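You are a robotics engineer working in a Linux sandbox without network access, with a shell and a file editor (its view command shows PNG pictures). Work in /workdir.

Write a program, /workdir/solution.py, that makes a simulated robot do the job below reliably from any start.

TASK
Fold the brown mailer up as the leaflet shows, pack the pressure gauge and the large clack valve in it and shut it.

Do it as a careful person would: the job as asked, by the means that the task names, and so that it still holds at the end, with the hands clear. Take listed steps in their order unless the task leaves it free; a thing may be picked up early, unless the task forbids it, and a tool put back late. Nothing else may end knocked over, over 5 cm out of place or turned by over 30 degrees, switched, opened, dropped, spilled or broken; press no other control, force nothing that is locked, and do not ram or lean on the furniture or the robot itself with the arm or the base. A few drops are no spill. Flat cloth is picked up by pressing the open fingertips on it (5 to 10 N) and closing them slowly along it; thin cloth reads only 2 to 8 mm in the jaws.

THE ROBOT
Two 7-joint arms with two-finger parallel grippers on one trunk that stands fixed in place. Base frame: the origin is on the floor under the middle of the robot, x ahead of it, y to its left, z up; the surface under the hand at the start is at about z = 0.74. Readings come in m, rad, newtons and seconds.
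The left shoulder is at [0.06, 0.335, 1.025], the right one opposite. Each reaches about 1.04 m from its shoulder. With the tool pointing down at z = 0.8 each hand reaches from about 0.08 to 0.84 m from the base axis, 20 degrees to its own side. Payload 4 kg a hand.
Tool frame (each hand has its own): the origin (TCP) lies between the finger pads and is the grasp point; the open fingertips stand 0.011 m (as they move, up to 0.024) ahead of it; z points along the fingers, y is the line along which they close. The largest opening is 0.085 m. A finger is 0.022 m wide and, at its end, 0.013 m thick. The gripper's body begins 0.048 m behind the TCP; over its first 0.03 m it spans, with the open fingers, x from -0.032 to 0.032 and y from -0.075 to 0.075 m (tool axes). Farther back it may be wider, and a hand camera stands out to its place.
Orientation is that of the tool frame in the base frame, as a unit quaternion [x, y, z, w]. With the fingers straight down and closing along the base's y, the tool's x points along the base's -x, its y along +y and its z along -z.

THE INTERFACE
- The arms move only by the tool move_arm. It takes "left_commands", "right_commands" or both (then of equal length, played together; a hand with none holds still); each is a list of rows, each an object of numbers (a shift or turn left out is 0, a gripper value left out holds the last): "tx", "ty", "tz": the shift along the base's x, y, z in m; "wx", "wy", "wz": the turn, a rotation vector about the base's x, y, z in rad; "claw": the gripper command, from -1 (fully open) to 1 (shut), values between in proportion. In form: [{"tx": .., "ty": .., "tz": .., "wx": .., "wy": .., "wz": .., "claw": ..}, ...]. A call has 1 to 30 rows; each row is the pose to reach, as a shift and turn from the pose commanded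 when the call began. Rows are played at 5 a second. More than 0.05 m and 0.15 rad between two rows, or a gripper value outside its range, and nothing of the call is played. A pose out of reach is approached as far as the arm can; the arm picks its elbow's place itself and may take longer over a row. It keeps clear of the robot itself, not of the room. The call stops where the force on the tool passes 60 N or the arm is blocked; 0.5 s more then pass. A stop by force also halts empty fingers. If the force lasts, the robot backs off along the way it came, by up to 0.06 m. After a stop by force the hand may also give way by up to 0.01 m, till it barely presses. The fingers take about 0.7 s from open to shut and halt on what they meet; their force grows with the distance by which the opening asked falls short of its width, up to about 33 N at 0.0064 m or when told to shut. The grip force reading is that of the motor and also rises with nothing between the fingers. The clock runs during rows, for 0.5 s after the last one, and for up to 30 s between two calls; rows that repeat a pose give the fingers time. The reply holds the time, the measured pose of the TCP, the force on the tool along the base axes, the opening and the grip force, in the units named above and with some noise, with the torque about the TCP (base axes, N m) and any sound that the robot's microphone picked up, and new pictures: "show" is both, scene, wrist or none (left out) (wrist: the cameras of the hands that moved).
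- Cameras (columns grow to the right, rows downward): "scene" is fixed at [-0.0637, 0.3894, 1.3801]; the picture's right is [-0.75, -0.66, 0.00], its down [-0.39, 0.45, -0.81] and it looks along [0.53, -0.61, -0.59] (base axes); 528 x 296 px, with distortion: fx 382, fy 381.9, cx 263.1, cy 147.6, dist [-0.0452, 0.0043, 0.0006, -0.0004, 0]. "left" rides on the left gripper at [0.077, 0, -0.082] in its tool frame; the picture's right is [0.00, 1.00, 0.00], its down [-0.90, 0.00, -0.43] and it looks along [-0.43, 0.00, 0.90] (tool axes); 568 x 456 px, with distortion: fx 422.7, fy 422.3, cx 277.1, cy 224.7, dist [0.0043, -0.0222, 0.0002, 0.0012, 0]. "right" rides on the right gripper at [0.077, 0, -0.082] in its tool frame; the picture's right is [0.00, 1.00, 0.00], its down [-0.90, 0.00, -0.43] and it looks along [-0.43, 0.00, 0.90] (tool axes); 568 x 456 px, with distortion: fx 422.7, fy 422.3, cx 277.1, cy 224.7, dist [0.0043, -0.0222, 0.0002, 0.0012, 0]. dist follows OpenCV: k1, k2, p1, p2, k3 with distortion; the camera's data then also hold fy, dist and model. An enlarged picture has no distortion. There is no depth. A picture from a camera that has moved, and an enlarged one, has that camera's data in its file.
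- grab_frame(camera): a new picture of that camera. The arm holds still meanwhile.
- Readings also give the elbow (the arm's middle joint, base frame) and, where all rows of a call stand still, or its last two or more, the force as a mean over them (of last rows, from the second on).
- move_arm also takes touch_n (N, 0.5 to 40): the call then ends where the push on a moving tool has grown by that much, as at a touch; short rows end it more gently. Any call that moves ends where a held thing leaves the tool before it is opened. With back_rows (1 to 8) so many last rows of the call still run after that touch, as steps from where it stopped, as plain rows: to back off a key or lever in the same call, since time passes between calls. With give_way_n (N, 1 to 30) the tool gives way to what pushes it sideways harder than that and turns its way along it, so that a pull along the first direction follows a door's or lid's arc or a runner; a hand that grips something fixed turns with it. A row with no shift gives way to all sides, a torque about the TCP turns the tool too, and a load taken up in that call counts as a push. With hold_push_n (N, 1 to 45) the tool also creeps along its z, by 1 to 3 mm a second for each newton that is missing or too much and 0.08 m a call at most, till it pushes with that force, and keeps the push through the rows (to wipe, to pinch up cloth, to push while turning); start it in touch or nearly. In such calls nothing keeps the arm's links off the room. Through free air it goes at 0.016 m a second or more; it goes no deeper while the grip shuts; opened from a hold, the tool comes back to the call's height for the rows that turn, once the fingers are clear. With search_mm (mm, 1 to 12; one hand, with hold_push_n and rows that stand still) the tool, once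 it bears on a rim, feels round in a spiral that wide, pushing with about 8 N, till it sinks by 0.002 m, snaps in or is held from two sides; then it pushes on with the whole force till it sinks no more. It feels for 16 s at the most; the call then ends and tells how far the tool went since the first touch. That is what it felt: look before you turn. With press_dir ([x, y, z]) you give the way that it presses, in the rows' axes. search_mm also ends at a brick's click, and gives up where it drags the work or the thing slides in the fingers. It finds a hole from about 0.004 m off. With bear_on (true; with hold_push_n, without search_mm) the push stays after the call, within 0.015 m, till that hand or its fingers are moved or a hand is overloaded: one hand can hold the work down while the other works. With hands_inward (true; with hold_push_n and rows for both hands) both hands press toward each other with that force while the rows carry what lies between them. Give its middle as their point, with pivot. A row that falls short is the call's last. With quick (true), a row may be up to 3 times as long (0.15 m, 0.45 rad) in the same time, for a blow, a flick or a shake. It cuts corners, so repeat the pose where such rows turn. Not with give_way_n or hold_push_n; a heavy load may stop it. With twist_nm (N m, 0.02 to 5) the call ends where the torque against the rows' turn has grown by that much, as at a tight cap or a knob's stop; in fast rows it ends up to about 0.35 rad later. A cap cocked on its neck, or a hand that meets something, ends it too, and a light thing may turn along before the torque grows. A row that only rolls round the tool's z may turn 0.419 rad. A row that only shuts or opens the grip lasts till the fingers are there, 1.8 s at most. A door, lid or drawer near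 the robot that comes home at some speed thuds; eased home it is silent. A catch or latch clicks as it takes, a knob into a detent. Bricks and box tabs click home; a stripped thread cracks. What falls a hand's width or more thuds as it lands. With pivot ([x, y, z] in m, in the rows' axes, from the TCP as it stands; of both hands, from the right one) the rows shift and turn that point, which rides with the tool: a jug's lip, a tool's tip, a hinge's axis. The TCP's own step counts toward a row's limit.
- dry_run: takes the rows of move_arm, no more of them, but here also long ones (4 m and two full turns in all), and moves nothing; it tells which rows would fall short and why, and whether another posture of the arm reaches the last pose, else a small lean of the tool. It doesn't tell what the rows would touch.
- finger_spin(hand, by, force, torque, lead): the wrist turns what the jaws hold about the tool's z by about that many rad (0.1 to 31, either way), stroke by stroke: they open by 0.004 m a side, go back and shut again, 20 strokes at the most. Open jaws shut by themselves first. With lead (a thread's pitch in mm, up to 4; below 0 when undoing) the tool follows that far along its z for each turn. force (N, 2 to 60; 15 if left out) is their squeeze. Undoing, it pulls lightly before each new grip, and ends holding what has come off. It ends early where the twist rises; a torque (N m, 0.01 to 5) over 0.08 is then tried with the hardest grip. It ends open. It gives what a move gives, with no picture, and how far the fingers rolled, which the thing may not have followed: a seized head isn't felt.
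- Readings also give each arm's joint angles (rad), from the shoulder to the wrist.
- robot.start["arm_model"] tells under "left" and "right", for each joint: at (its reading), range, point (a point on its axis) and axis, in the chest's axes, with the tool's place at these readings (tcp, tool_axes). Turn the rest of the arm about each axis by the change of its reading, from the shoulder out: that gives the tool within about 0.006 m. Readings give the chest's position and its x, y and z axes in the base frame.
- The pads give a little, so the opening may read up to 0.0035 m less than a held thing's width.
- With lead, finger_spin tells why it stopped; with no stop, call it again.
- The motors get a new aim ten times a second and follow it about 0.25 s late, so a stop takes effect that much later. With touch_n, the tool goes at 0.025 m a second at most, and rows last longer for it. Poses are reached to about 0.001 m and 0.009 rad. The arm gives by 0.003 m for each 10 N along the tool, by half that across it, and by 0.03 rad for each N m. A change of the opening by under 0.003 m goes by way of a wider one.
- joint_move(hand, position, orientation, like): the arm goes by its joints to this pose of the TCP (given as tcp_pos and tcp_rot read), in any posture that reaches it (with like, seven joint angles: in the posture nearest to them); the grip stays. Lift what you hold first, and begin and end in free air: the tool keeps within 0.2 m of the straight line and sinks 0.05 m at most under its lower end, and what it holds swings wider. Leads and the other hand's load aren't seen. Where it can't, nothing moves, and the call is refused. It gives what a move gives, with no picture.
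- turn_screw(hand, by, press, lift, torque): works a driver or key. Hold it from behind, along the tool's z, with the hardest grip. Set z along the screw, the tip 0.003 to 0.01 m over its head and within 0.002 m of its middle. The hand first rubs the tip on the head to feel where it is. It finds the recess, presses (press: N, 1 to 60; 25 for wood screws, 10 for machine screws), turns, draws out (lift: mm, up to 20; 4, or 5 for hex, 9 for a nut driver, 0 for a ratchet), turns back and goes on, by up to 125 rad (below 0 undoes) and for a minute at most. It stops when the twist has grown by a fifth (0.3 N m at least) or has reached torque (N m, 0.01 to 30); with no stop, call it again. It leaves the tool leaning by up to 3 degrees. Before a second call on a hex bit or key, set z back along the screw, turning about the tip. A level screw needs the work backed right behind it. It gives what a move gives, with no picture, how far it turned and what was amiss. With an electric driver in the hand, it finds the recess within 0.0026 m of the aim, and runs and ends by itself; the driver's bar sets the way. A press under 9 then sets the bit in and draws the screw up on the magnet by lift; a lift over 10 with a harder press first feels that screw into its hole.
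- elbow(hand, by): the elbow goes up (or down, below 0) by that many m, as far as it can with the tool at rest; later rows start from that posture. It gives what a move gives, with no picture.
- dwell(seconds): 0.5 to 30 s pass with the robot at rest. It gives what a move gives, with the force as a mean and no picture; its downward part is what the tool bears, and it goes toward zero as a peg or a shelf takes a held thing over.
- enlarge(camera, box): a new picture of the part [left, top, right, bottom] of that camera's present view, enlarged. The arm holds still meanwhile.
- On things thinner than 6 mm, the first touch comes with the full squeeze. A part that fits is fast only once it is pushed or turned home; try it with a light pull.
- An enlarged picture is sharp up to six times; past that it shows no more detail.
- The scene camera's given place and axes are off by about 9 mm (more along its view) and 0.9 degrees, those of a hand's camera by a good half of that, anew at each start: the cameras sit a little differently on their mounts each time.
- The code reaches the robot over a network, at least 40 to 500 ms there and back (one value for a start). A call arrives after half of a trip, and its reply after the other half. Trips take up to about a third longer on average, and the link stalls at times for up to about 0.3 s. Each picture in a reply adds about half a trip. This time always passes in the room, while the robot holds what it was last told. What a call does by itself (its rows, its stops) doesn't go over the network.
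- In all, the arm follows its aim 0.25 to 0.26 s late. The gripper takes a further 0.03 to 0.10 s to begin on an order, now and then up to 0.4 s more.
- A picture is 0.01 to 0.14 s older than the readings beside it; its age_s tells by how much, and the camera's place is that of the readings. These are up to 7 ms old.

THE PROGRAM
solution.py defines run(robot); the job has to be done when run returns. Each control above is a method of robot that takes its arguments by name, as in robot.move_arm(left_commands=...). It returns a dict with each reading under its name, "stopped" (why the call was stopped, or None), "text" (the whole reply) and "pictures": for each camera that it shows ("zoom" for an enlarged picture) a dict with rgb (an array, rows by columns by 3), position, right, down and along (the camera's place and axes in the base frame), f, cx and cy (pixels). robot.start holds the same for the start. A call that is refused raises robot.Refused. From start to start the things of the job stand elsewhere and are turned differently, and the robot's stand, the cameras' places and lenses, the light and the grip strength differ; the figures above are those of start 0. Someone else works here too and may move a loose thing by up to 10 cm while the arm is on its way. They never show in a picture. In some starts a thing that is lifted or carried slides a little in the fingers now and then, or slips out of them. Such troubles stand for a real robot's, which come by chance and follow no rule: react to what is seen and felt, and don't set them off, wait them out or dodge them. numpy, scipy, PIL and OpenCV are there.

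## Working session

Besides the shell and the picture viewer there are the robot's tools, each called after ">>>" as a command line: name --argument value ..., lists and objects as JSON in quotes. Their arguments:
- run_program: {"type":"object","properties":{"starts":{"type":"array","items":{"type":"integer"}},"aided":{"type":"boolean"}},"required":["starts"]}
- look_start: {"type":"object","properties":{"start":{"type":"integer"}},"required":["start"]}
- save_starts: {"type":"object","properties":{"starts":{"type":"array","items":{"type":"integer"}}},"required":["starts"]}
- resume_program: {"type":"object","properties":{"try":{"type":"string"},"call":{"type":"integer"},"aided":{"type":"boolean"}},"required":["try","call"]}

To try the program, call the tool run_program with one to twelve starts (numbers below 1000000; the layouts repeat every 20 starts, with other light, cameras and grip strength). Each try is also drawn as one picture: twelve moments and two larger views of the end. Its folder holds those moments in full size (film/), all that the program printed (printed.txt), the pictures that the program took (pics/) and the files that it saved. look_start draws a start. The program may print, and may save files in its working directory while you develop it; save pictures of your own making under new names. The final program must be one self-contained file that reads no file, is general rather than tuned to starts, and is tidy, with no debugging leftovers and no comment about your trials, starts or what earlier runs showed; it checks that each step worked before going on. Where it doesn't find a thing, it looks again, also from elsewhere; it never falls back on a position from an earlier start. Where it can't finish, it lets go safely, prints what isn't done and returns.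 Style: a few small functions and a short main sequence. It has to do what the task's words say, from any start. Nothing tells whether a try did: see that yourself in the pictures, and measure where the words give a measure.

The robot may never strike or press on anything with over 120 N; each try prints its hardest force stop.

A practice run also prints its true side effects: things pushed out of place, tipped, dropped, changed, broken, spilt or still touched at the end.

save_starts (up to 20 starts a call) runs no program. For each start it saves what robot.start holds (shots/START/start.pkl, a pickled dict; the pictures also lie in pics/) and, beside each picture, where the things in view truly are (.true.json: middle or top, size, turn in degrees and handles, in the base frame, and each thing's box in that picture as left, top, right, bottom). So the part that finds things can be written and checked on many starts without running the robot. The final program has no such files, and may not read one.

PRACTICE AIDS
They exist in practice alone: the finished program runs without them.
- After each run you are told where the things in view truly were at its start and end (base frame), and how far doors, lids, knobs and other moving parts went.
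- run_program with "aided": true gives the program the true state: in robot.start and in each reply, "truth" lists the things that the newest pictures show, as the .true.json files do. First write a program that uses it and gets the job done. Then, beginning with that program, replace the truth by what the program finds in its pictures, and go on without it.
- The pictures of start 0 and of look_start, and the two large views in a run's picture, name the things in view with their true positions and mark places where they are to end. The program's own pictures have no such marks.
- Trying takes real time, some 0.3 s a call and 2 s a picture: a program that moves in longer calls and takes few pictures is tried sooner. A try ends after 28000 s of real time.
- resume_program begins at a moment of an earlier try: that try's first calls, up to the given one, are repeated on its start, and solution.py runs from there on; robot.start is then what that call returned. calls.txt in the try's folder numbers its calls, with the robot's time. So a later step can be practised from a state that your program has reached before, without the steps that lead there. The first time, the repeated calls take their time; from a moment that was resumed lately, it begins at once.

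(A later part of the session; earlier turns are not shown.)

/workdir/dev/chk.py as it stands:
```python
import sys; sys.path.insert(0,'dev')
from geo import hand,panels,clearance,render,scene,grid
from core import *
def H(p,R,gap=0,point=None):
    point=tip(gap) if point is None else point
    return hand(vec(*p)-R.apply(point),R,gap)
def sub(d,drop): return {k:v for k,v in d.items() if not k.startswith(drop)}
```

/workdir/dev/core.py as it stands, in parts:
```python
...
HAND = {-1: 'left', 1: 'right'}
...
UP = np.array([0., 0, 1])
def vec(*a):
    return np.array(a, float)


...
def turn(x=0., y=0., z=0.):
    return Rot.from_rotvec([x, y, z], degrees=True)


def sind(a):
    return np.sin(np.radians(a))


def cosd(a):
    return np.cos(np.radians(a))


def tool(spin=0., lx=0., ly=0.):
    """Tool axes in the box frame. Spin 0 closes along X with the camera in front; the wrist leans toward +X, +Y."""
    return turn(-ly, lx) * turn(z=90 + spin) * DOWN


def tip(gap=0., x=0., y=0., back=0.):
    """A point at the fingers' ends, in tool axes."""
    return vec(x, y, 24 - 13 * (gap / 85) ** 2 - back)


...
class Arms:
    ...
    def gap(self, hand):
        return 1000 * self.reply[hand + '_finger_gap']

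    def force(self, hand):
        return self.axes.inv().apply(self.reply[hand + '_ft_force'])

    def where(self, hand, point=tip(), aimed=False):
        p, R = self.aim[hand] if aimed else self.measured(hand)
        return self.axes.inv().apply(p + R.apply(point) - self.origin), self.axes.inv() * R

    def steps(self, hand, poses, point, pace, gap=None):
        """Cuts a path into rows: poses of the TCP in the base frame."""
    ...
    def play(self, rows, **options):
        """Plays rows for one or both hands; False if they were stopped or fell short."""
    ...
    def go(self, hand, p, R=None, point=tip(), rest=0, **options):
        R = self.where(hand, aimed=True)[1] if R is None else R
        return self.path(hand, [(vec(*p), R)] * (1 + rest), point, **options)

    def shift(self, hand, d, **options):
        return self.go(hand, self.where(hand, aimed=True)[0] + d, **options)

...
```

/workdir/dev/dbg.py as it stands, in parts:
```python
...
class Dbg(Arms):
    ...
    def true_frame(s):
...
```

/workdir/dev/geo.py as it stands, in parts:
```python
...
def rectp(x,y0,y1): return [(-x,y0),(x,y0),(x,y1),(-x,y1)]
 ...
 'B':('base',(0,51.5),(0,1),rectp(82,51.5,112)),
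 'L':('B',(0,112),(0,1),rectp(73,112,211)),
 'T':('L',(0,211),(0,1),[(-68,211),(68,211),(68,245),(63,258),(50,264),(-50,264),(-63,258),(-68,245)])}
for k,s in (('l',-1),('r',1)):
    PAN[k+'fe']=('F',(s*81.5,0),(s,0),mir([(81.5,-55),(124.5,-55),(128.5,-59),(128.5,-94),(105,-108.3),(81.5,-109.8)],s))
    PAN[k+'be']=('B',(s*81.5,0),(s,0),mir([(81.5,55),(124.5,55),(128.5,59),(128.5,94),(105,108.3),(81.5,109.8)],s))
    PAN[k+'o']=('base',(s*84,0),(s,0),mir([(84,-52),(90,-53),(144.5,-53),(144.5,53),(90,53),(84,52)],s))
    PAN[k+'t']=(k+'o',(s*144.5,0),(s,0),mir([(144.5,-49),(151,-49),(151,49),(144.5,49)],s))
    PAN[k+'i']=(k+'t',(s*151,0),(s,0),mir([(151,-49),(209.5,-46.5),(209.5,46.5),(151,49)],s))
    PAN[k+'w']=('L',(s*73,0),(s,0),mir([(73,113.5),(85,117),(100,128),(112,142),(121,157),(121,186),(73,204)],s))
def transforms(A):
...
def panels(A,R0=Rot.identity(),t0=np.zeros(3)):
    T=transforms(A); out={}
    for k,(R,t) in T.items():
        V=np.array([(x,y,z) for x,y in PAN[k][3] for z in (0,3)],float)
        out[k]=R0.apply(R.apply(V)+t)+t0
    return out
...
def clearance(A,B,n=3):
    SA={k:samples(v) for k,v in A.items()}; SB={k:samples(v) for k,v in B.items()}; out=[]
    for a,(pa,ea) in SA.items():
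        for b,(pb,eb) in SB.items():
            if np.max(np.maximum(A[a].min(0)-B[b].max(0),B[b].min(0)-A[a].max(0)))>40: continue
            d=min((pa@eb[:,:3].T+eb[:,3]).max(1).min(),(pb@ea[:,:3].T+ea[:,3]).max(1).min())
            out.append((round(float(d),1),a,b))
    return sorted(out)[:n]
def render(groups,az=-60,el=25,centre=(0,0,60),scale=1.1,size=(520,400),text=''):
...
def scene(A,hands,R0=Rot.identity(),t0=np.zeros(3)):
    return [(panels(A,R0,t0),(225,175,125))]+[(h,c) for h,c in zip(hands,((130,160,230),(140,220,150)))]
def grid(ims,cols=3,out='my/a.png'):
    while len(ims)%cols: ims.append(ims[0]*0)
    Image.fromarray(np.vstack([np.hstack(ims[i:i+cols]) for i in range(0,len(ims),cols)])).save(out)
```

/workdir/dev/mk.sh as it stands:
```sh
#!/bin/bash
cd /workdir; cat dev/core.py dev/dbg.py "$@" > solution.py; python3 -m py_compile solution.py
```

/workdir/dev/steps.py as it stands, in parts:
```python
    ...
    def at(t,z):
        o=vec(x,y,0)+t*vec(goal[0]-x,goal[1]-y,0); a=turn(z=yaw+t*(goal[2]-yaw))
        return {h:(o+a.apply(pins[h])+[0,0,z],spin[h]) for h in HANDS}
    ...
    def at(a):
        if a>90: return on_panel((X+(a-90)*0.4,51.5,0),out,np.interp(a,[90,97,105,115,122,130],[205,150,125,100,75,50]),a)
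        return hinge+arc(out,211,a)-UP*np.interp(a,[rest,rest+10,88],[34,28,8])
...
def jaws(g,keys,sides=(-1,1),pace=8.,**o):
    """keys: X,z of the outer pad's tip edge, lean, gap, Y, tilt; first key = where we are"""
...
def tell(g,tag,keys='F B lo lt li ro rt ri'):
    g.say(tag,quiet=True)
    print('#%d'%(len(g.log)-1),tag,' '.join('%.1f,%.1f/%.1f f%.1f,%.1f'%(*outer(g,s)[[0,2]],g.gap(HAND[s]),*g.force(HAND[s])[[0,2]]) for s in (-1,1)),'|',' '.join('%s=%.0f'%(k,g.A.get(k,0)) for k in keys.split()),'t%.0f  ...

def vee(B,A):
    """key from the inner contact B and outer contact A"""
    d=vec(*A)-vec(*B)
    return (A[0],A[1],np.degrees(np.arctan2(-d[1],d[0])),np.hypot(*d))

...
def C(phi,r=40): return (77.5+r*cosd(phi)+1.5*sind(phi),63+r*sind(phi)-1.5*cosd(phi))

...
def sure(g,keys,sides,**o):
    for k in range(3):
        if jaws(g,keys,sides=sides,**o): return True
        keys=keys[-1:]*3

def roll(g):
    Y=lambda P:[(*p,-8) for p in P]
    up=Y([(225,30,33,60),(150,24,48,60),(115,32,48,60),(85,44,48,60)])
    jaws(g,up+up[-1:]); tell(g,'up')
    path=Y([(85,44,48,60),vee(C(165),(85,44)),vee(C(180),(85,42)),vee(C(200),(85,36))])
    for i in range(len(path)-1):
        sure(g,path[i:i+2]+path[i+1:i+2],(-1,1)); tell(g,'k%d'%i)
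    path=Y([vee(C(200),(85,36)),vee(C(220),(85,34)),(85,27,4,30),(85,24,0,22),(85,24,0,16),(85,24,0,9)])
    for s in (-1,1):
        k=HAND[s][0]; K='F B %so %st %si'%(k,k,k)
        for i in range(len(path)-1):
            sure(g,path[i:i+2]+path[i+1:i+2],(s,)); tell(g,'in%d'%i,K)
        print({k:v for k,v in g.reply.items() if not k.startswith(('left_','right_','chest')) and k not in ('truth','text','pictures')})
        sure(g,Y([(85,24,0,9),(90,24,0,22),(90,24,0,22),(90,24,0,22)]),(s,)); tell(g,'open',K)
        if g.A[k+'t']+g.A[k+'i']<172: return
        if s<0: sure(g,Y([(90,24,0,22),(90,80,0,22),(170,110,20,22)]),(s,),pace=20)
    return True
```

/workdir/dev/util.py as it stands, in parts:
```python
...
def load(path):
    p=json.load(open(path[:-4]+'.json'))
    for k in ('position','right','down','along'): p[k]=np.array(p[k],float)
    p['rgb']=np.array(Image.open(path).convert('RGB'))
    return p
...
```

>>> run_program --starts '[10]' --aided true

```text
start 10: the program ran to its end; ended at 270 s after 112 calls; force stops 0; side effects: mailer right inner is still touched; mailer left side is still touched; mailer left inner is still touched; picture: runs/056_start10/film.png
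truly, at the start (base frame, m): brown mailer middle [0.492, -0.15, 0.741], turned -96.0 degrees; pressure gauge middle [0.338, 0.173, 0.748], turned 37.0 degrees; brown mailer inside top [0.496, -0.151, 0.743], turned -96.0 degrees; large clack valve middle [0.559, 0.204, 0.749], turned -147.0 degrees; brown mailer back wall middle [0.574, -0.158, 0.741], turned to -0.0 degrees (shut 90.0, open 0.0); whistle bowl middle [0.577, 0.395, 0.799], turned -90.0 degrees; brown mailer right outer wall middle [0.481, -0.264, 0.741], turned to -0.0 degrees (shut 90.0, open 0.0); brown mailer right back ear middle [0.562, -0.26, 0.741], turned to 0.0 degrees (shut 90.0, open 0.0); whistle disc middle [0.509, 0.393, 0.758], turned -90.0 degrees; brown mailer front wall middle [0.411, -0.142, 0.741], turned to 0.0 degrees (shut 90.0, open 0.0); brown mailer right wall top middle [0.478, -0.298, 0.741], turned to -0.0 degrees (shut 90.0, open 0.0); brown mailer right front ear middle [0.402, -0.244, 0.741], turned to -0.0 degrees (shut 90.0, open 0.0); brown mailer right inner wall middle [0.474, -0.33, 0.741], turned to -0.0 degrees (shut 90.0, open 0.0); brown mailer left inner wall middle [0.51, 0.03, 0.741], turned to -0.0 degrees (shut 90.0, open 0.0); brown mailer lid middle [0.654, -0.166, 0.741], turned to -0.0 degrees (shut 90.0, open 0.0); brown mailer right lid wing middle [0.645, -0.26, 0.741], turned to 0.0 degrees (shut 90.0, open 0.0)
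truly, at the end (base frame, m): brown mailer middle [0.416, -0.113, 0.741], turned -90.0 degrees; large clack valve middle [0.559, 0.204, 0.749], turned -147.0 degrees; brown mailer right wall top middle [0.416, -0.195, 0.802], turned to 96.1 degrees (shut 90.0, open 0.0); brown mailer left inner wall middle [0.416, -0.046, 0.774], turned to 70.8 degrees (shut 90.0, open 0.0); brown mailer left wall top middle [0.416, -0.032, 0.802], turned to 91.0 degrees (shut 90.0, open 0.0); brown mailer left outer wall middle [0.416, -0.029, 0.772], turned to 88.9 degrees (shut 90.0, open 0.0); brown mailer right inner wall middle [0.416, -0.164, 0.793], turned to 14.7 degrees (shut 90.0, open 0.0); brown mailer right outer wall middle [0.416, -0.198, 0.772], turned to 87.8 degrees (shut 90.0, open 0.0); brown mailer right front ear middle [0.385, -0.194, 0.772], turned to 89.1 degrees (shut 90.0, open 0.0); brown mailer left back ear middle [0.448, -0.033, 0.772], turned to 89.3 degrees (shut 90.0, open 0.0); brown mailer right lid wing middle [0.476, -0.208, 0.852], turned to 0.1 degrees (shut 90.0, open 0.0); brown mailer front wall middle [0.362, -0.113, 0.772], turned to 85.3 degrees (shut 90.0, open 0.0); brown mailer left lid wing middle [0.476, -0.019, 0.852], turned to 0.4 degrees (shut 90.0, open 0.0); brown mailer back wall middle [0.47, -0.113, 0.772], turned to 85.3 degrees (shut 90.0, open 0.0); brown mailer lid middle [0.476, -0.113, 0.852], turned to 1.0 degrees (shut 90.0, open 0.0); brown mailer tuck flap middle [0.481, -0.113, 0.929], turned to 1.0 degrees (shut 90.0, open 0.0)
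truly, parts that move: brown mailer back wall turns from 90 (shut) to 0 (open) degrees: -0 at the start, -0 to 148.3 on the way, 85.3 at the end; brown mailer right outer wall turns from 90 (shut) to 0 (open) degrees: -0 at the start, -0 to 90.4 on the way, 87.8 at the end; brown mailer right back ear turns from 90 (shut) to 0 (open) degrees: 0 at the start, -27.8 to 149.7 on the way, 89.1 at the end; brown mailer front wall turns from 90 (shut) to 0 (open) degrees: 0 at the start, -0.1 to 147.9 on the way, 85.3 at the end; brown mailer right wall top turns from 90 (shut) to 0 (open) degrees: -0 at the start, -1.5 to 96.1 on the way, 96.1 at the end; brown mailer right front ear turns from 90 (shut) to 0 (open) degrees: -0 at the start, -31.6 to 147.7 on the way, 89.1 at the end; brown mailer right inner wall turns from 90 (shut) to 0 (open) degrees: -0 at the start, -0 to 18.3 on the way, 14.7 at the end; brown mailer left inner wall turns from 90 (shut) to 0 (open) degrees: -0 at the start, -2.1 to 74.9 on the way, 70.8 at the end
 201.2,44.0/85.2 f4.2,1.9 | F=87 B=89 lo=7 lt=13 li=13 ro=7 rt=13 ri=13 t227 box 0,-0,-0/0
#45 lift -187.1,53.3/85.3 f-3.6,1.9 187.9,52.7/85.7 f4.5,3.4 | F=87 B=87 lo=-0 lt=36 li=16 ro=-0 rt=33 ri=18 t229 box 0,-0,-0/0
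#46 released -217.9,4.5/44.8 f0.2,1.6 217.4,4.3/44.8 f0.5,1.8 | F=87 B=88 lo=0 lt=13 li=2 ro=0 rt=11 ri=4 t231 box -1,1,-0/0
#47 57 -168.1,38.8/45.1 f-0.9,0.3 167.8,38.5/45.4 f0.9,-0.1 | F=87 B=88 lo=12 lt=30 li=11 ro=13 rt=28 ri=13 t234 box 0,1,1/0
#48 pinch -146.0,29.9/2.8 f-3.0,-0.7 146.0,29.9/3.3 f2.9,0.1 | F=87 B=87 lo=8 lt=77 li=5 ro=8 rt=74 ri=8 t238 box 0,1,-0/0
#49 link -137.9,53.0/2.8 f-2.8,0.2 138.0,52.3/3.3 f2.7,1.3 | F=87 B=87 lo=31 lt=55 li=4 ro=30 rt=53 ri=6 t239 box -1,0,1/0
#50 link -110.1,77.4/2.8 f-2.2,0.3 110.4,76.5/3.3 f1.8,0.5 | F=87 B=85 lo=66 lt=25 li=-2 ro=64 rt=25 ri=0 t242 box -1,0,1/0
#51 back -135.5,56.3/2.8 f-2.1,1.4 135.0,56.8/3.3 f2.3,1.2 | F=87 B=85 lo=35 lt=51 li=3 ro=35 rt=49 ri=5 t244 box -1,0,-0/0
#52 open -179.7,124.9/60.2 f-0.0,0.2 179.7,124.5/60.0 f-0.8,-0.4 | F=87 B=85 lo=32 lt=40 li=4 ro=30 rt=38 ri=6 t248 box -1,0,-0/0
#53 up -85.3,43.6/61.3 f-5.9,-0.9 83.3,44.1/58.5 f4.5,0.0 | F=85 B=84 lo=90 lt=54 li=6 ro=90 rt=53 ri=8 t256 box -1,1,2/-1
#54 k0 -84.4,44.1/55.3 f-3.9,-0.2 84.1,44.1/56.2 f3.5,0.0 | F=85 B=84 lo=90 lt=70 li=8 ro=90 rt=68 ri=11 t258 box 0,1,2/0
   stopped: stopped in row 3 (right hand): the held thing left the tool; the commanded 
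#55 k1 -84.6,42.4/52.1 f0.9,0.8 84.8,42.2/53.1 f0.0,1.0 | F=84 B=84 lo=90 lt=80 li=10 ro=90 rt=78 ri=12 t260 box 0,1,-0/0
#56 k2 -84.8,36.4/48.1 f0.2,1.8 84.2,35.9/48.1 f-0.4,1.6 | F=85 B=84 lo=90 lt=94 li=14 ro=90 rt=93 ri=15 t261 box 0,1,-0/0
#57 in0 -84.9,34.9/42.4 f0.9,2.7 84.7,36.1/48.1 f1.0,0.2 | F=85 B=84 lo=90 lt=95 li=30 t263 box 0,1,-0/0
   stopped: stopped in row 3 (left hand): the held thing left the tool; the commanded p
#58 in1 -85.4,28.1/31.1 f-0.7,2.4 84.4,36.6/47.9 f-0.4,2.1 | F=85 B=84 lo=90 lt=96 li=50 t265 box -1,1,-0/0
#59 in2 -84.0,26.3/21.9 f1.7,4.9 85.1,36.4/48.4 f0.1,1.0 | F=85 B=84 lo=90 lt=96 li=64 t266 box 0,1,-0/0
#60 in3 -85.1,26.0/20.9 f1.2,4.5 84.7,36.5/48.4 f-0.5,0.7 | F=85 B=84 lo=89 lt=94 li=69 t267 box 0,1,-0/0
#61 in4 -88.5,26.2/19.5 f1.1,3.5 84.3,36.6/48.4 f-1.8,0.6 | F=85 B=86 lo=89 lt=90 li=75 t268 box -3,2,-0/-1
{'stopped': None, 'time': 268.5, "left joints allow a turn about the tool's z of": [1.571, -6.283]}
#62 open -90.1,24.4/22.3 f1.6,-0.3 84.5,36.6/48.4 f-0.2,1.4 | F=85 B=84 lo=89 lt=91 li=71 t270 box -5,1,-0/0
```

```bash
cd /workdir; head -24 $(ls -d runs/* | tail -1)/printed.txt | cut -c1-150
```

```text
#14 stop from 146 t68 c31 r 55,-8,29.6 f 2.6,-7.3,8.2 | B=14 F=148 lfe=-32 rfe=-32 box 0,1,-0/0/0
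#15 off t71 c32 r 55,-82,90.6 f 0.3,0.4,0.5 | B=14 F=88 lfe=-15 rfe=-15 box 0,1,-0/0/0
#23 stop from 141 t116 c47 r -22,11,27.5 f 2.1,3.3,10.0 | B=148 F=88 lbe=-28 lfe=-15 li=2 rbe=-28 rfe=-15 box 0,-1,-0/0/0
#24 off t120 c48 r -40,171,260.0 f -0.1,0.7,0.7 | B=87 F=88 lbe=-12 lfe=-15 li=2 rbe=-12 rfe=-15 box 0,-1,1/0/0
#26 ear b t133 c51 r 51,-27,15.6 f 2.1,2.0,0.6 | B=87 F=66 rbe=-12 rfe=148 box -0,-0,1/0/0
#29 ear b t146 c55 r 50,32,15.5 f 0.5,-1.4,2.7 | B=62 F=71 rbe=150 rfe=83 box -1,2,1/0/0
#31 ear trim t152 c58 r 85,2,15.1 f -0.5,0.1,0.4 | B=67 F=73 rbe=95 rfe=97 box -1,2,1/0/0
#32 off t154 c59 r 166,2,69.6 f -0.2,1.1,0.4 | B=67 F=73 rbe=84 rfe=83 box -1,2,1/0/0
   stopped: stopped in row 4 (left hand): the held thing left the tool; the commanded p
#34 ear b t172 c67 l -50,-31,15.9 f -0.3,0.7,1.9 | B=68 F=62 lbe=-12 lfe=150 box 1,-1,1/1/0
#37 ear b t186 c71 l -50,31,15.9 f -0.8,-0.8,-0.2 | B=65 F=71 lbe=148 lfe=84 box 2,2,1/-0/0
#39 ear trim t192 c74 l -84,0,14.8 f -0.6,-0.8,0.7 | B=67 F=72 lbe=96 lfe=98 box 2,2,1/-0/0
#40 off t194 c75 l -164,1,70.3 f -0.9,0.9,0.0 | B=68 F=72 lbe=84 lfe=84 box 2,2,1/-0/0
#41 trimF t200 c77 l -34,-62,44.9 f -0.4,-0.8,0.2 | B=68 F=90 box 2,2,1/-0/0
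#42 trimB t207 c79 l -35,53,195.9 f -1.0,-0.5,0.0 | B=93 F=88 L=1 T=1 box 2,2,1/-0/0
   stopped: stopped in row 4 (right hand): the held thing left the tool; the commanded 
   frame 415.0 -117.8 -90.0 n5
#43 walls t214 c83 l -180,-4,129.8 f -0.6,-0.2,0.1 r 166,-1,85.0 f -0.2,-0.2,-1.0 | B=89 F=87 lbe=84 lfe=84 rbe=84 rfe=83 box 0,-0,1/0/0
#44 lift -201.1,43.6/85.3 f-4.7,1.6 201.2,44.0/85.2 f4.2,1.9 | F=87 B=89 lo=7 lt=13 li=13 ro=7 rt=13 ri=13 t227 box 0,-0,-0/0
#45 lift -187.1,53.3/85.3 f-3.6,1.9 187.9,52.7/85.7 f4.5,3.4 | F=87 B=87 lo=-0 lt=36 li=16 ro=-0 rt=33 ri=18 t229 box 0,-0,-0/0
#46 released -217.9,4.5/44.8 f0.2,1.6 217.4,4.3/44.8 f0.5,1.8 | F=87 B=88 lo=0 lt=13 li=2 ro=0 rt=11 ri=4 t231 box -1,1,-0/0
#47 57 -168.1,38.8/45.1 f-0.9,0.3 167.8,38.5/45.4 f0.9,-0.1 | F=87 B=88 lo=12 lt=30 li=11 ro=13 rt=28 ri=13 t234 box 0,1,1/0
#48 pinch -146.0,29.9/2.8 f-3.0,-0.7 146.0,29.9/3.3 f2.9,0.1 | F=87 B=87 lo=8 lt=77 li=5 ro=8 rt=74 ri=8 t238 box 0,1,-0/0
#49 link -137.9,53.0/2.8 f-2.8,0.2 138.0,52.3/3.3 f2.7,1.3 | F=87 B=87 lo=31 lt=55 li=4 ro=30 rt=53 ri=6 t239 box -1,0,1/0
```

```bash
cd /workdir
grep -n " 24[5-9]\.\| 25[0-6]\." runs/056*/calls.txt; python3 - <<'E'
s=open('dev/steps.py').read()
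i=s.index('def roll')
s=s[:i]+'''def roll(g):
    Y=lambda P:[(*p,-8) for p in P]
    up=Y([(225,30,33,60),(150,24,48,60),(115,32,48,60),(86,44,48,60)])
    jaws(g,up+up[-1:]); tell(g,'up')
    path=Y([(86,44,48,60),vee(C(165),(85.5,44)),vee(C(180),(85,42)),vee(C(200),(85,36))])
    sure(g,path+path[-1:],(-1,1)); tell(g,'200')
    path=Y([vee(C(200),(85,36)),vee(C(220,46),(85,28)),vee(C(237,52),(85,17)),(85,11,0,27),(85,8,0,20),(85,8,0,14),(85,8,0,9),(85,8,0,0)])
    for s in (-1,1):
        k=HAND[s][0]; K='F B %so %st %si'%(k,k,k)
        for i in range(len(path)-1):
            sure(g,path[i:i+2]+path[i+1:i+2],(s,)); tell(g,'in%d'%i,K)
            if s<0 and i==5: print(g.reply['text'][-420:].replace('\\n','|'))
        sure(g,Y([(85,8,0,9),(90,8,0,22),(90,8,0,22),(90,8,0,22)]),(s,)); tell(g,'open',K)
        if g.A[k+'t']+g.A[k+'i']<172: return
        if s<0: sure(g,Y([(90,8,0,22),(90,80,0,22),(170,110,20,22)]),(s,),pace=20)
    return True
'''
open('dev/steps.py','w').write(s)
E
cat > dev/h2.py <<'E'
def run(robot):
    g=Dbg(robot); g.reply=robot.move_arm(left_commands=[{}],right_commands=[{}],show='both'); g.true_frame(); tell(g,'start')
    roll(g)
E
dev/mk.sh dev/steps.py dev/h2.py
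```

```text
99:99 248.3 s move_arm
100:100 251.0 s move_arm
101:101 256.2 s move_arm
```

>>> resume_program --try "056_start10" --call 100 --aided true

```text
start 10: the program crashed; ended at 239 s after 2 calls; force stops 1, the hardest at 66 N; side effects: none; picture: runs/057_start10/film.png
truly, at the start (base frame, m): brown mailer middle [0.492, -0.15, 0.741], turned -96.0 degrees; pressure gauge middle [0.338, 0.173, 0.748], turned 37.0 degrees; brown mailer inside top [0.496, -0.151, 0.743], turned -96.0 degrees; large clack valve middle [0.559, 0.204, 0.749], turned -147.0 degrees; brown mailer back wall middle [0.574, -0.158, 0.741], turned to -0.0 degrees (shut 90.0, open 0.0); whistle bowl middle [0.577, 0.395, 0.799], turned -90.0 degrees; brown mailer right outer wall middle [0.481, -0.264, 0.741], turned to -0.0 degrees (shut 90.0, open 0.0); brown mailer right back ear middle [0.562, -0.26, 0.741], turned to 0.0 degrees (shut 90.0, open 0.0); whistle disc middle [0.509, 0.393, 0.758], turned -90.0 degrees; brown mailer front wall middle [0.411, -0.142, 0.741], turned to 0.0 degrees (shut 90.0, open 0.0); brown mailer right wall top middle [0.478, -0.298, 0.741], turned to -0.0 degrees (shut 90.0, open 0.0); brown mailer right front ear middle [0.402, -0.244, 0.741], turned to -0.0 degrees (shut 90.0, open 0.0); brown mailer right inner wall middle [0.474, -0.33, 0.741], turned to -0.0 degrees (shut 90.0, open 0.0); brown mailer left inner wall middle [0.51, 0.03, 0.741], turned to -0.0 degrees (shut 90.0, open 0.0); brown mailer lid middle [0.654, -0.166, 0.741], turned to -0.0 degrees (shut 90.0, open 0.0); brown mailer right lid wing middle [0.645, -0.26, 0.741], turned to 0.0 degrees (shut 90.0, open 0.0)
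truly, at the end (base frame, m): brown mailer middle [0.416, -0.118, 0.742], turned -94.0 degrees; pressure gauge middle [0.338, 0.173, 0.748], turned 37.0 degrees; brown mailer inside top [0.42, -0.118, 0.743], turned -94.0 degrees; large clack valve middle [0.559, 0.204, 0.749], turned -147.0 degrees; brown mailer left inner wall middle [0.427, 0.062, 0.742], turned to 0.5 degrees (shut 90.0, open 0.0); brown mailer left wall top middle [0.425, 0.03, 0.742], turned to -0.2 degrees (shut 90.0, open 0.0); brown mailer left outer wall middle [0.423, -0.004, 0.742], turned to 0.0 degrees (shut 90.0, open 0.0); brown mailer left front ear middle [0.342, -0.011, 0.742], turned to 0.4 degrees (shut 90.0, open 0.0); brown mailer left back ear middle [0.501, -0.021, 0.752], turned to 0.5 degrees (shut 90.0, open 0.0); brown mailer left lid wing middle [0.578, -0.033, 0.78], turned to 0.5 degrees (shut 90.0, open 0.0); brown mailer front wall middle [0.335, -0.113, 0.742], turned to 0.0 degrees (shut 90.0, open 0.0); brown mailer back wall middle [0.497, -0.123, 0.752], turned to 20.0 degrees (shut 90.0, open 0.0); brown mailer lid middle [0.572, -0.128, 0.779], turned to 0.0 degrees (shut 90.0, open 0.0); brown mailer right front ear middle [0.33, -0.215, 0.742], turned to 0.9 degrees (shut 90.0, open 0.0); brown mailer tuck flap middle [0.644, -0.132, 0.806], turned to -0.0 degrees (shut 90.0, open 0.0); brown mailer right outer wall middle [0.409, -0.232, 0.742], turned to 0.2 degrees (shut 90.0, open 0.0)
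truly, parts that move: brown mailer back wall turns from 90 (shut) to 0 (open) degrees: -0 at the start, -0 to 55.4 on the way, 20 at the end; brown mailer right outer wall turns from 90 (shut) to 0 (open) degrees: -0 at the start, -0 to 2.7 on the way, 0.2 at the end; brown mailer right back ear turns from 90 (shut) to 0 (open) degrees: 0 at the start, 0 to 0.3 on the way, 0.3 at the end; brown mailer front wall turns from 90 (shut) to 0 (open) degrees: 0 at the start, -0.1 to 11.8 on the way, 0 at the end; brown mailer right wall top turns from 90 (shut) to 0 (open) degrees: -0 at the start, -0.1 to -0 on the way, -0.1 at the end; brown mailer right front ear turns from 90 (shut) to 0 (open) degrees: -0 at the start, -0.2 to 1 on the way, 0.9 at the end; brown mailer right inner wall turns from 90 (shut) to 0 (open) degrees: -0 at the start, -0 to -0 on the way, -0 at the end; brown mailer left inner wall turns from 90 (shut) to 0 (open) degrees: -0 at the start, -0 to 0.7 on the way, 0.5 at the end
   frame 416.2 -117.9 -93.7 n6
#0 start -183.1,76.5/60.0 f-0.2,-0.4 299.7,266.2/60.7 f0.4,-0.1 | F=0 B=20 lo=0 lt=-0 li=0 ro=0 rt=0 ri=0 t239 box 0,-0,1/-0
Traceback (most recent call last):
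  File "solution.py", line 398, in run
    roll(g)
    ~~~~^^^
  File "solution.py", line 383, in roll
    jaws(g,up+up[-1:]); tell(g,'up')
    ~~~~^^^^^^^^^^^^^^
  File "solution.py", line 326, in jaws
    return g.play(rows,**o)
           ~~~~~~^^^^^^^^^^
  File "solution.py", line 103, in play
    self.reply = self.robot.move_arm(**commands, **options)
                 ~~~~~~~~~~~~~~~~~~~^^^^^^^^^^^^^^^^^^^^^^^
Refused: row 1 steps farther than a row can; nothing moved
```

```bash
cd /workdir
python3 - <<'E'
import json,glob
from PIL import Image
ims=[]
for k in range(20):
  for f in sorted(glob.glob('shots/%d/pics/*.true.json'%k)):
    d=json.load(open(f))
    for x in (d if isinstance(d,list) else d['things']):
      if x['name'] in('pressure gauge','large clack valve') and 'scene' not in f:
        b=x['box']; im=Image.open(f.replace('.true.json','.png')).convert('RGB'); cx,cy=(b[0]+b[2])/2,(b[1]+b[3])/2
        ims.append(im.crop((cx-50,cy-50,cx+50,cy+50)).resize((200,200),Image.LANCZOS))
        if len(ims)<5: print(f,x)
S=Image.new('RGB',(1600,200*((len(ims)+7)//8)))
for i,m in enumerate(ims): S.paste(m,(200*(i%8),200*(i//8)))
S.save('my/a.png')
names={}
for k in range(20):
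  for f in sorted(glob.glob('shots/%d/pics/*.true.json'%k)):
    d=json.load(open(f))
    for x in (d if isinstance(d,list) else d['things']):
      if not x['name'].startswith('brown'): names.setdefault(x['name'],{})[k]=(x.get('centre') or x.get('top'))[:2]
for n,v in names.items(): print(n,len(v),list(v.values())[:20 if n in('pressure gauge','large clack valve') else 2])
E
```

```text
shots/0/pics/000_left.true.json {'name': 'pressure gauge', 'centre': [0.497, 0.061, 0.748], 'size': [0.038, 0.052, 0.017], 'yaw': 55.0, 'tilt': 0, 'foot_top_z': [0.74, 0.757], 'box': [149, 158, 190, 204]}
shots/0/pics/000_left.true.json {'name': 'large clack valve', 'centre': [0.482, 0.149, 0.749], 'size': [0.046, 0.033, 0.018], 'yaw': -31.0, 'tilt': 0, 'foot_top_z': [0.74, 0.758], 'box': [230, 142, 271, 187]}Traceback (most recent call last):
  File "<stdin>", line 9, in <module>
KeyError: 'box'
```

View /workdir/my/a.png

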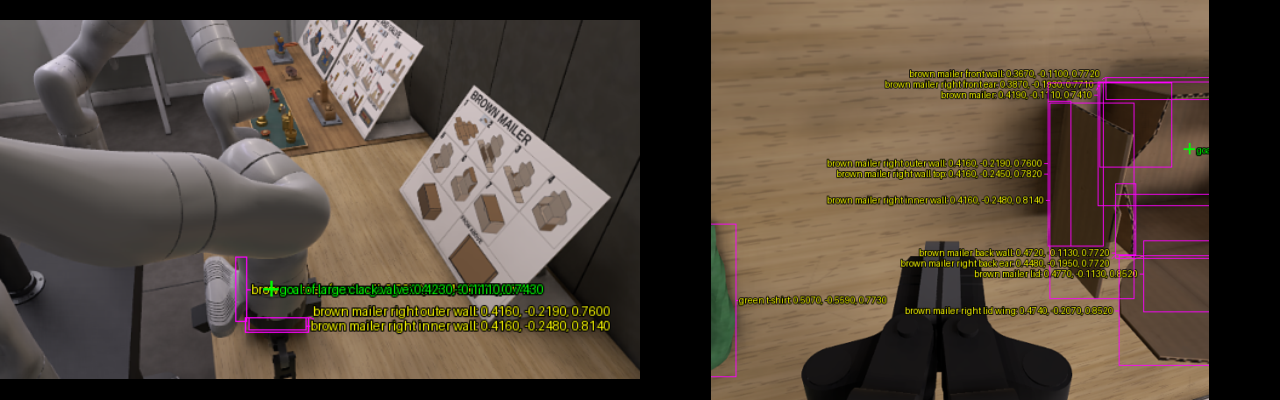

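```bash
cd /workdir; python3 - <<'E'
import json,glob
from PIL import Image
ims=[]
for k in range(20):
  for f in sorted(glob.glob('shots/%d/pics/*.true.json'%k)):
    d=json.load(open(f))
    for x in (d if isinstance(d,list) else d['things']):
      if x['name'] in('pressure gauge','large clack valve') and 'scene' not in f and 'box' in x:
        b=x['box']; im=Image.open(f.replace('.true.json','.png')).convert('RGB'); cx,cy=(b[0]+b[2])/2,(b[1]+b[3])/2
        ims.append(im.crop((cx-40,cy-40,cx+40,cy+40)).resize((160,160),Image.LANCZOS))
S=Image.new('RGB',(1600,160*((len(ims)+9)//10)))
for i,m in enumerate(ims): S.paste(m,(160*(i%10),160*(i//10)))
S.save('my/a.png')
names={}
for k in range(20):
  for f in sorted(glob.glob('shots/%d/pics/*.true.json'%k)):
    d=json.load(open(f))
    for x in (d if isinstance(d,list) else d['things']):
      if not x['name'].startswith('brown mailer '): names.setdefault(x['name'],{})[k]=[int(1000*v) for v in (x.get('centre') or x.get('top'))[:2]]+[int(x.get('yaw',0))]
for n,v in names.items(): print(n,len(v),v if n in('pressure gauge','large clack valve','brown mailer') else list(v.values())[:2])
E
```

```text
brown mailer 20 {0: [368, -149, -93], 1: [433, -122, -120], 2: [353, -259, -111], 3: [481, -114, -103], 4: [408, -259, -99], 5: [456, 4, -120], 6: [345, -204, -68], 7: [451, -131, -124], 8: [313, -96, -68], 9: [440, -117, 144], 10: [492, -150, -96], 11: [488, -144, -133], 12: [452, -174, -1], 13: [322, -256, -76], 14: [494, -77, 164], 15: [470, -14, -147], 16: [507, 86, -159], 17: [461, -58, 178], 18: [506, -248, 6], 19: [379, -126, -103]}
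pressure gauge 19 {0: [497, 61, 55], 1: [436, 228, -113], 2: [372, 82, -174], 3: [705, 145, 177], 4: [456, 113, -128], 5: [401, 263, -79], 6: [505, 29, 154], 7: [351, 188, -100], 8: [520, 157, -45], 9: [433, 112, -154], 10: [338, 173, 37], 11: [561, 157, -107], 12: [456, 136, 130], 13: [383, 17, 147], 14: [422, 115, -173], 15: [364, 204, -159], 17: [380, 209, -45], 18: [479, 139, -64], 19: [532, 273, -160]}
large clack valve 20 {0: [482, 149, -31], 1: [585, 238, -48], 2: [431, 149, 23], 3: [428, 94, -97], 4: [393, 26, -164], 5: [351, 155, 26], 6: [445, 187, -87], 7: [473, 128, -153], 8: [390, 278, 11], 9: [519, 14, 178], 10: [559, 204, -147], 11: [509, 282, -173], 12: [314, 161, -113], 13: [477, -2, -37], 14: [507, 274, 156], 15: [505, 202, -108], 16: [415, 283, -162], 17: [545, 113, 165], 18: [556, 101, -138], 19: [506, 150, 0]}
whistle bowl 16 [[477, 345, -90], [527, 395, -90]]
whistle disc 13 [[409, 343, -90], [459, 393, -90]]
mailer leaflet 3 [[773, -135, -90], [773, -165, -93]]
whistle bell 8 [[533, 465, -90], [483, 315, -90]]
copper washer 8 [[463, 450, -90], [563, 350, -90]]
green t-shirt 2 [[407, -609, 0], [407, -709, 0]]
valve bonnet 2 [[513, 365, -90], [463, 565, -90]]
spacer sleeve 2 [[583, 380, -90], [533, 580, -90]]
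pivot pin 1 [[460, 630, -90]]
whistle parts board 1 [[499, 615, -90]]
```

View /workdir/my/a.png

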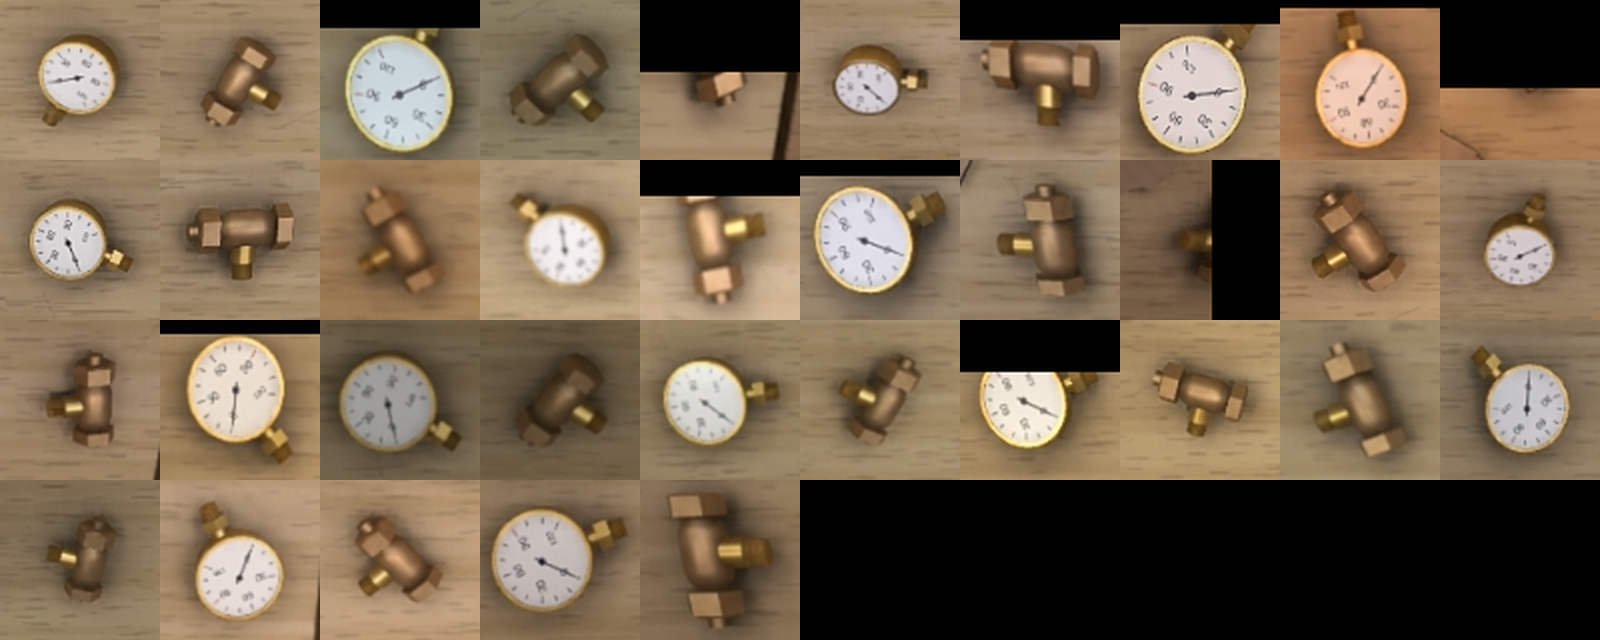

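```bash
cd /workdir; python3 - <<'E'
s=open('dev/geo.py').read()
s=s.replace("(s*81.5,0)","(s*80,0)").replace("(81.5,-55)","(80,-55)").replace("(81.5,-109.8)","(80,-109.8)").replace("(81.5,55)","(80,55)").replace("(81.5,109.8)","(80,109.8)")
s=s.replace("(s*84,0)","(s*83.45,0)").replace("(s*73,0)","(s*72,0)").replace("(73,113.5)","(72,113.5)").replace("(73,204)","(72,206)").replace("rectp(73,112,211)","rectp(72,112.4,212)").replace("(0,112),(0,1)","(0,112.4),(0,1)").replace("(0,211),(0,1)","(0,212),(0,1)").replace("(-68,211),(68,211)","(-68,212),(68,212)").replace("(50,264),(-50,264)","(50,266),(-50,266)")
open('dev/geo.py','w').write(s)
E
cat > dev/lid.py <<'E'

def lidpt(g,X,s,w=0,th=0):
    th=th-g.lean
    return vec(X,g.hinge-s*sind(th)-w*cosd(th),62.4+s*cosd(th)-w*sind(th))

def tuckpt(g,X,r,tau,th=0,out=1.5):
    return lidpt(g,X,99.6+r*cosd(tau)+out*sind(tau),r*sind(tau)-out*cosd(tau),th)

def wingpt(g,s,a,r=38,up=48):
    return lidpt(g,s*(72+r*cosd(a)),up,r*sind(a))

def pack(g,name,X):
    h='left'; x=g.things[name]; g.say('see',h,quiet=True)
    p=g.axes.inv().apply(1000*vec(*x['centre'])-g.origin)*[1,1,0]
    spin=(x['yaw']+90+30)%180-30-(g.axes.as_euler('zyx',degrees=True)[0]+90)
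    R=tool(spin); w=1000*x['size'][0]; P=tip(w)
    g.path(h,[(p+120*UP,R),(p+30*UP,R)],P,gap=w+26)
    g.go(h,p+3.5*UP,R,P,pace=15,rest=1); f0=g.force(h)
    g.go(h,p+3.5*UP,R,P,gap=0,rest=3); w=g.gap(h)
    g.go(h,p+110*UP,R,P,rest=4); print('   gap',w,g.gap(h),'weight',g.force(h)-f0)
    R=tool(0,-np.sign(X)*7,-3); q=vec(X,0,0)
    g.path(h,[(vec(-150,-20,110),R),(q+110*UP,R),(q+25*UP,R)],P)
    g.go(h,q+8*UP,R,P,pace=6,rest=1); g.say('down',h,P,keys='F B L',loud=True)
    g.go(h,q+8*UP,R,P,gap=w+12,rest=2)
    g.path(h,[(q+110*UP,R),(vec(-150,-20,130),R)],P)
    print('   item',g.axes.inv().apply(1000*vec(*g.things[name]['centre'])-g.origin),g.things[name].get('tilt'))

def flaps(g):
    K='F B L T lw rw'
    g.hinge=51.5+61*cosd(g.A['B']); g.lean=90-g.A['B']-g.A['L']
    def say(t,h): g.say(t,h,keys=K,loud=True)
    h='right'; R=tool(-90,45); p=lidpt(g,48,63); ax=R.apply(UP)
    g.path(h,[(vec(200,0,170),tool(-45,30)),(p-90*ax,R)],gap=45); g.path(h,[(p,R)]*2,pace=20); g.path(h,[(p,R)]*3,gap=0); say('pinch',h)
    h='left'; R=tool(90,-45); P=tip(60,y=34)
    g.path(h,[(vec(-190,20,170),tool(45,-30)),(wingpt(g,-1,-30)+vec(-50,0,50),R),(wingpt(g,-1,-30),R)],P,gap=60)
    g.path(h,[(wingpt(g,-1,a),R) for a in np.linspace(-22,30,8)],P); say('wing30',h)
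    g.path(h,[(wingpt(g,-1,a,up=np.interp(a,[30,125],[48,43])),R) for a in np.linspace(42,125,8)],P); say('wing125',h)
    p=lidpt(g,-50,43,1)
    g.path(h,[(p,R)]*4,gap=0); say('flat',h); print('   gap',g.gap(h))
    h='right'; R=tool(-90,45); p=g.where(h,aimed=True)[0]
    g.path(h,[(p,R)]*3,gap=30)
    for k in range(2):
        if g.go(h,p-100*ax,R): break
    g.path(h,[(wingpt(g,1,-35)+vec(45,0,45),R),(wingpt(g,1,-35),R)],gap=0)
    g.path(h,[(wingpt(g,1,a),R) for a in [*np.linspace(-27,22,8),*np.linspace(34,125,8)]+[125]*12]); say('wing',h)
    g.path(h,[(wingpt(g,1,a),R) for a in np.linspace(112,45,5)]+[(lidpt(g,140,90,35),R)]); say('off',h)
    R=tool(0,18); at=lambda t:(tuckpt(g,35,42,t,out=1.5+11*abs(cosd(t))),R)
    g.path(h,[(lidpt(g,140,190,20),tool(-45,30)),(lidpt(g,45,190,-35),R),at(-15)])
    g.path(h,[at(t) for t in [*np.linspace(-8,27,6),*np.linspace(40,125,8)]+[125]*8]); say('tuck',h)
    g.path(h,[at(t) for t in np.linspace(112,55,5)]+[(lidpt(g,110,170,50),R)]); say('off',h)
    h='left'; R=tool(90,-45); ax=R.apply(UP)
    g.path(h,[(lidpt(g,-50,43,1,t),turn(t)*R) for t in [*np.linspace(4,32,6),32,24,14]]); say('lid',h)
    R=turn(14)*R; p=lidpt(g,-50,43,14,14)
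    g.path(h,[(p,R)]*3,gap=50)
    for k in range(2):
        if g.go(h,p+vec(-90,-10,50),R,pace=15): break
    g.go(h,[-220,0,200],tool(45,-20)); say('free',h)

def shut(g):
    K='F B L T lw rw'; h='right'; R=tool(-90,0,-12)
    def say(t): g.say(t,h,keys=K,loud=True)
    def rows(keys):
        out=[]; keys=np.array(keys,float); gap=keys[0][2]
        for a,b in zip(keys,keys[1:]):
            n=int(np.max(abs(b-a)/[5,8,9]))+1
            for th,s,want in a+(b-a)*(np.arange(1,n+1)/n)[:,None]:
                if abs(want-gap)>=3.5: gap=want
                out.append((g.origin+g.axes.apply(lidpt(g,0,s,-1.5,th)-R.apply(tip(gap,y=gap/2))),g.axes*R,gap))
        for k in range(3):
            if g.play({h:out}): return
            out=out[-1:]*3
    P=tip(85,y=42.5)
    g.path(h,[(lidpt(g,40,150,-15),R),(lidpt(g,0,88,-1.5,2),R)],P,gap=85)
    rows([(2,88,85),(30,85,85),(47,62,85)]); say('47')
    rows([(47,62,85),(47,60,46),(47,60,46)]); say('squeezed')
    rows([(47,60,46),(66,55,44),(66,55,44)]); say('66')
    rows([(66,55,44),(68,55,85),(80,55,85)]); say('80')
    g.shift(h,[0,0,50]); say('up')
    R=tool(-90); g.path(h,[(vec(0,-25,140),R)]*3,gap=0)
    g.go(h,[0,-25,64],pace=10,touch_n=15); say('pressed')
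    g.go(h,[0,-25,60],pace=2,touch_n=12); say('pressed')
    g.go(h,[0,-25,150],pace=15); g.reply=g.robot.move_arm(right_commands=[{}]*5,show='both'); say('end')
E
cat > my/c1.py <<'E'
import sys; sys.path.insert(0,'dev')
from chk import *
exec(open('dev/lid.py').read())
class g: hinge=55.8; lean=3
A=dict(F=86,B=86,L=1,lfe=90,lbe=90,rfe=90,rbe=90,lo=90,lt=90,li=90,ro=90,rt=90,ri=90)
ims=[]
def show(t,a,*hs,view=(-65,22)):
    a={**A,**a}; P=panels(a); print(t,[clearance(h,P,3) for h in hs],clearance(*hs,1) if len(hs)>1 else '')
    ims.append(render(scene(a,hs),*view,centre=(0,20,110),scale=1.15,text=t))
rp=H(lidpt(g,48,63),tool(-90,45),3); R=tool(90,-45); P=tip(60,y=34)
show('w-30',{},H(wingpt(g,-1,-30),R,60,P),rp)
show('w125',dict(lw=138),H(wingpt(g,-1,125,up=43),R,60,P),rp)
lp=H(lidpt(g,-50,43,1),R,5)
show('rw',dict(lw=179,rw=147),lp,H(wingpt(g,1,125),tool(-90,45)))
show('tuck',dict(lw=179,rw=82,T=125),lp,H(tuckpt(g,35,42,125,out=1.5+11*abs(cosd(125))),tool(0,18)))
R=tool(-90,0,-12)
for th,s,gap,T in((30,85,85,70),(47,62,85,70),(47,60,46,112),(66,55,44,112),(80,55,85,98)):
    show('shut%d'%th,dict(lw=100,rw=88,T=T,L=th+1),H(lidpt(g,0,s,-1.5,th),R,gap,tip(gap,y=gap/2)),view=(0,5))
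grid(ims)
E
python3 my/c1.py
```

```text
w-30 [[(7.0, 'back+', 'lw'), (8.1, 'knuckle+', 'lw'), (12.1, 'knob+', 'lw')], [(-1.5, 'pad+', 'L'), (-1.3, 'pad+', 'rw'), (-0.9, 'knuckle+', 'L')]] []
w125 [[(-1.1, 'pad+', 'lw'), (5.8, 'back+', 'lw'), (10.8, 'palm', 'lw')], [(-1.5, 'pad+', 'L'), (-1.3, 'pad+', 'rw'), (-0.9, 'knuckle+', 'L')]] []
rw [[(-1.5, 'pad-', 'L'), (-1.5, 'pad-', 'lw'), (-1.1, 'knuckle-', 'L')], [(1.7, 'back+', 'rw'), (2.2, 'pad+', 'rw'), (3.0, 'knob+', 'rw')]] []
tuck [[(-1.5, 'pad-', 'L'), (-1.5, 'pad-', 'lw'), (-1.1, 'knuckle-', 'L')], [(-1.4, 'pad-', 'T'), (0.6, 'pad+', 'T'), (3.2, 'back-', 'T')]] [(35.2, 'cam', 'link+')]
shut30 [[(0.1, 'pad+', 'L'), (5.0, 'pad+', 'T'), (8.4, 'back+', 'L')]] 
shut47 [[(0.1, 'pad+', 'L'), (8.3, 'back+', 'L'), (9.1, 'pad-', 'T')]] 
shut47 [[(-1.2, 'pad-', 'T'), (-0.0, 'pad+', 'L'), (5.5, 'back-', 'T')]] 
shut66 [[(-1.5, 'pad-', 'T'), (-0.1, 'pad+', 'L'), (5.8, 'back-', 'T')]] 
shut80 [[(0.2, 'pad+', 'L'), (6.5, 'back+', 'L'), (20.9, 'pad-', 'F')]] 
```

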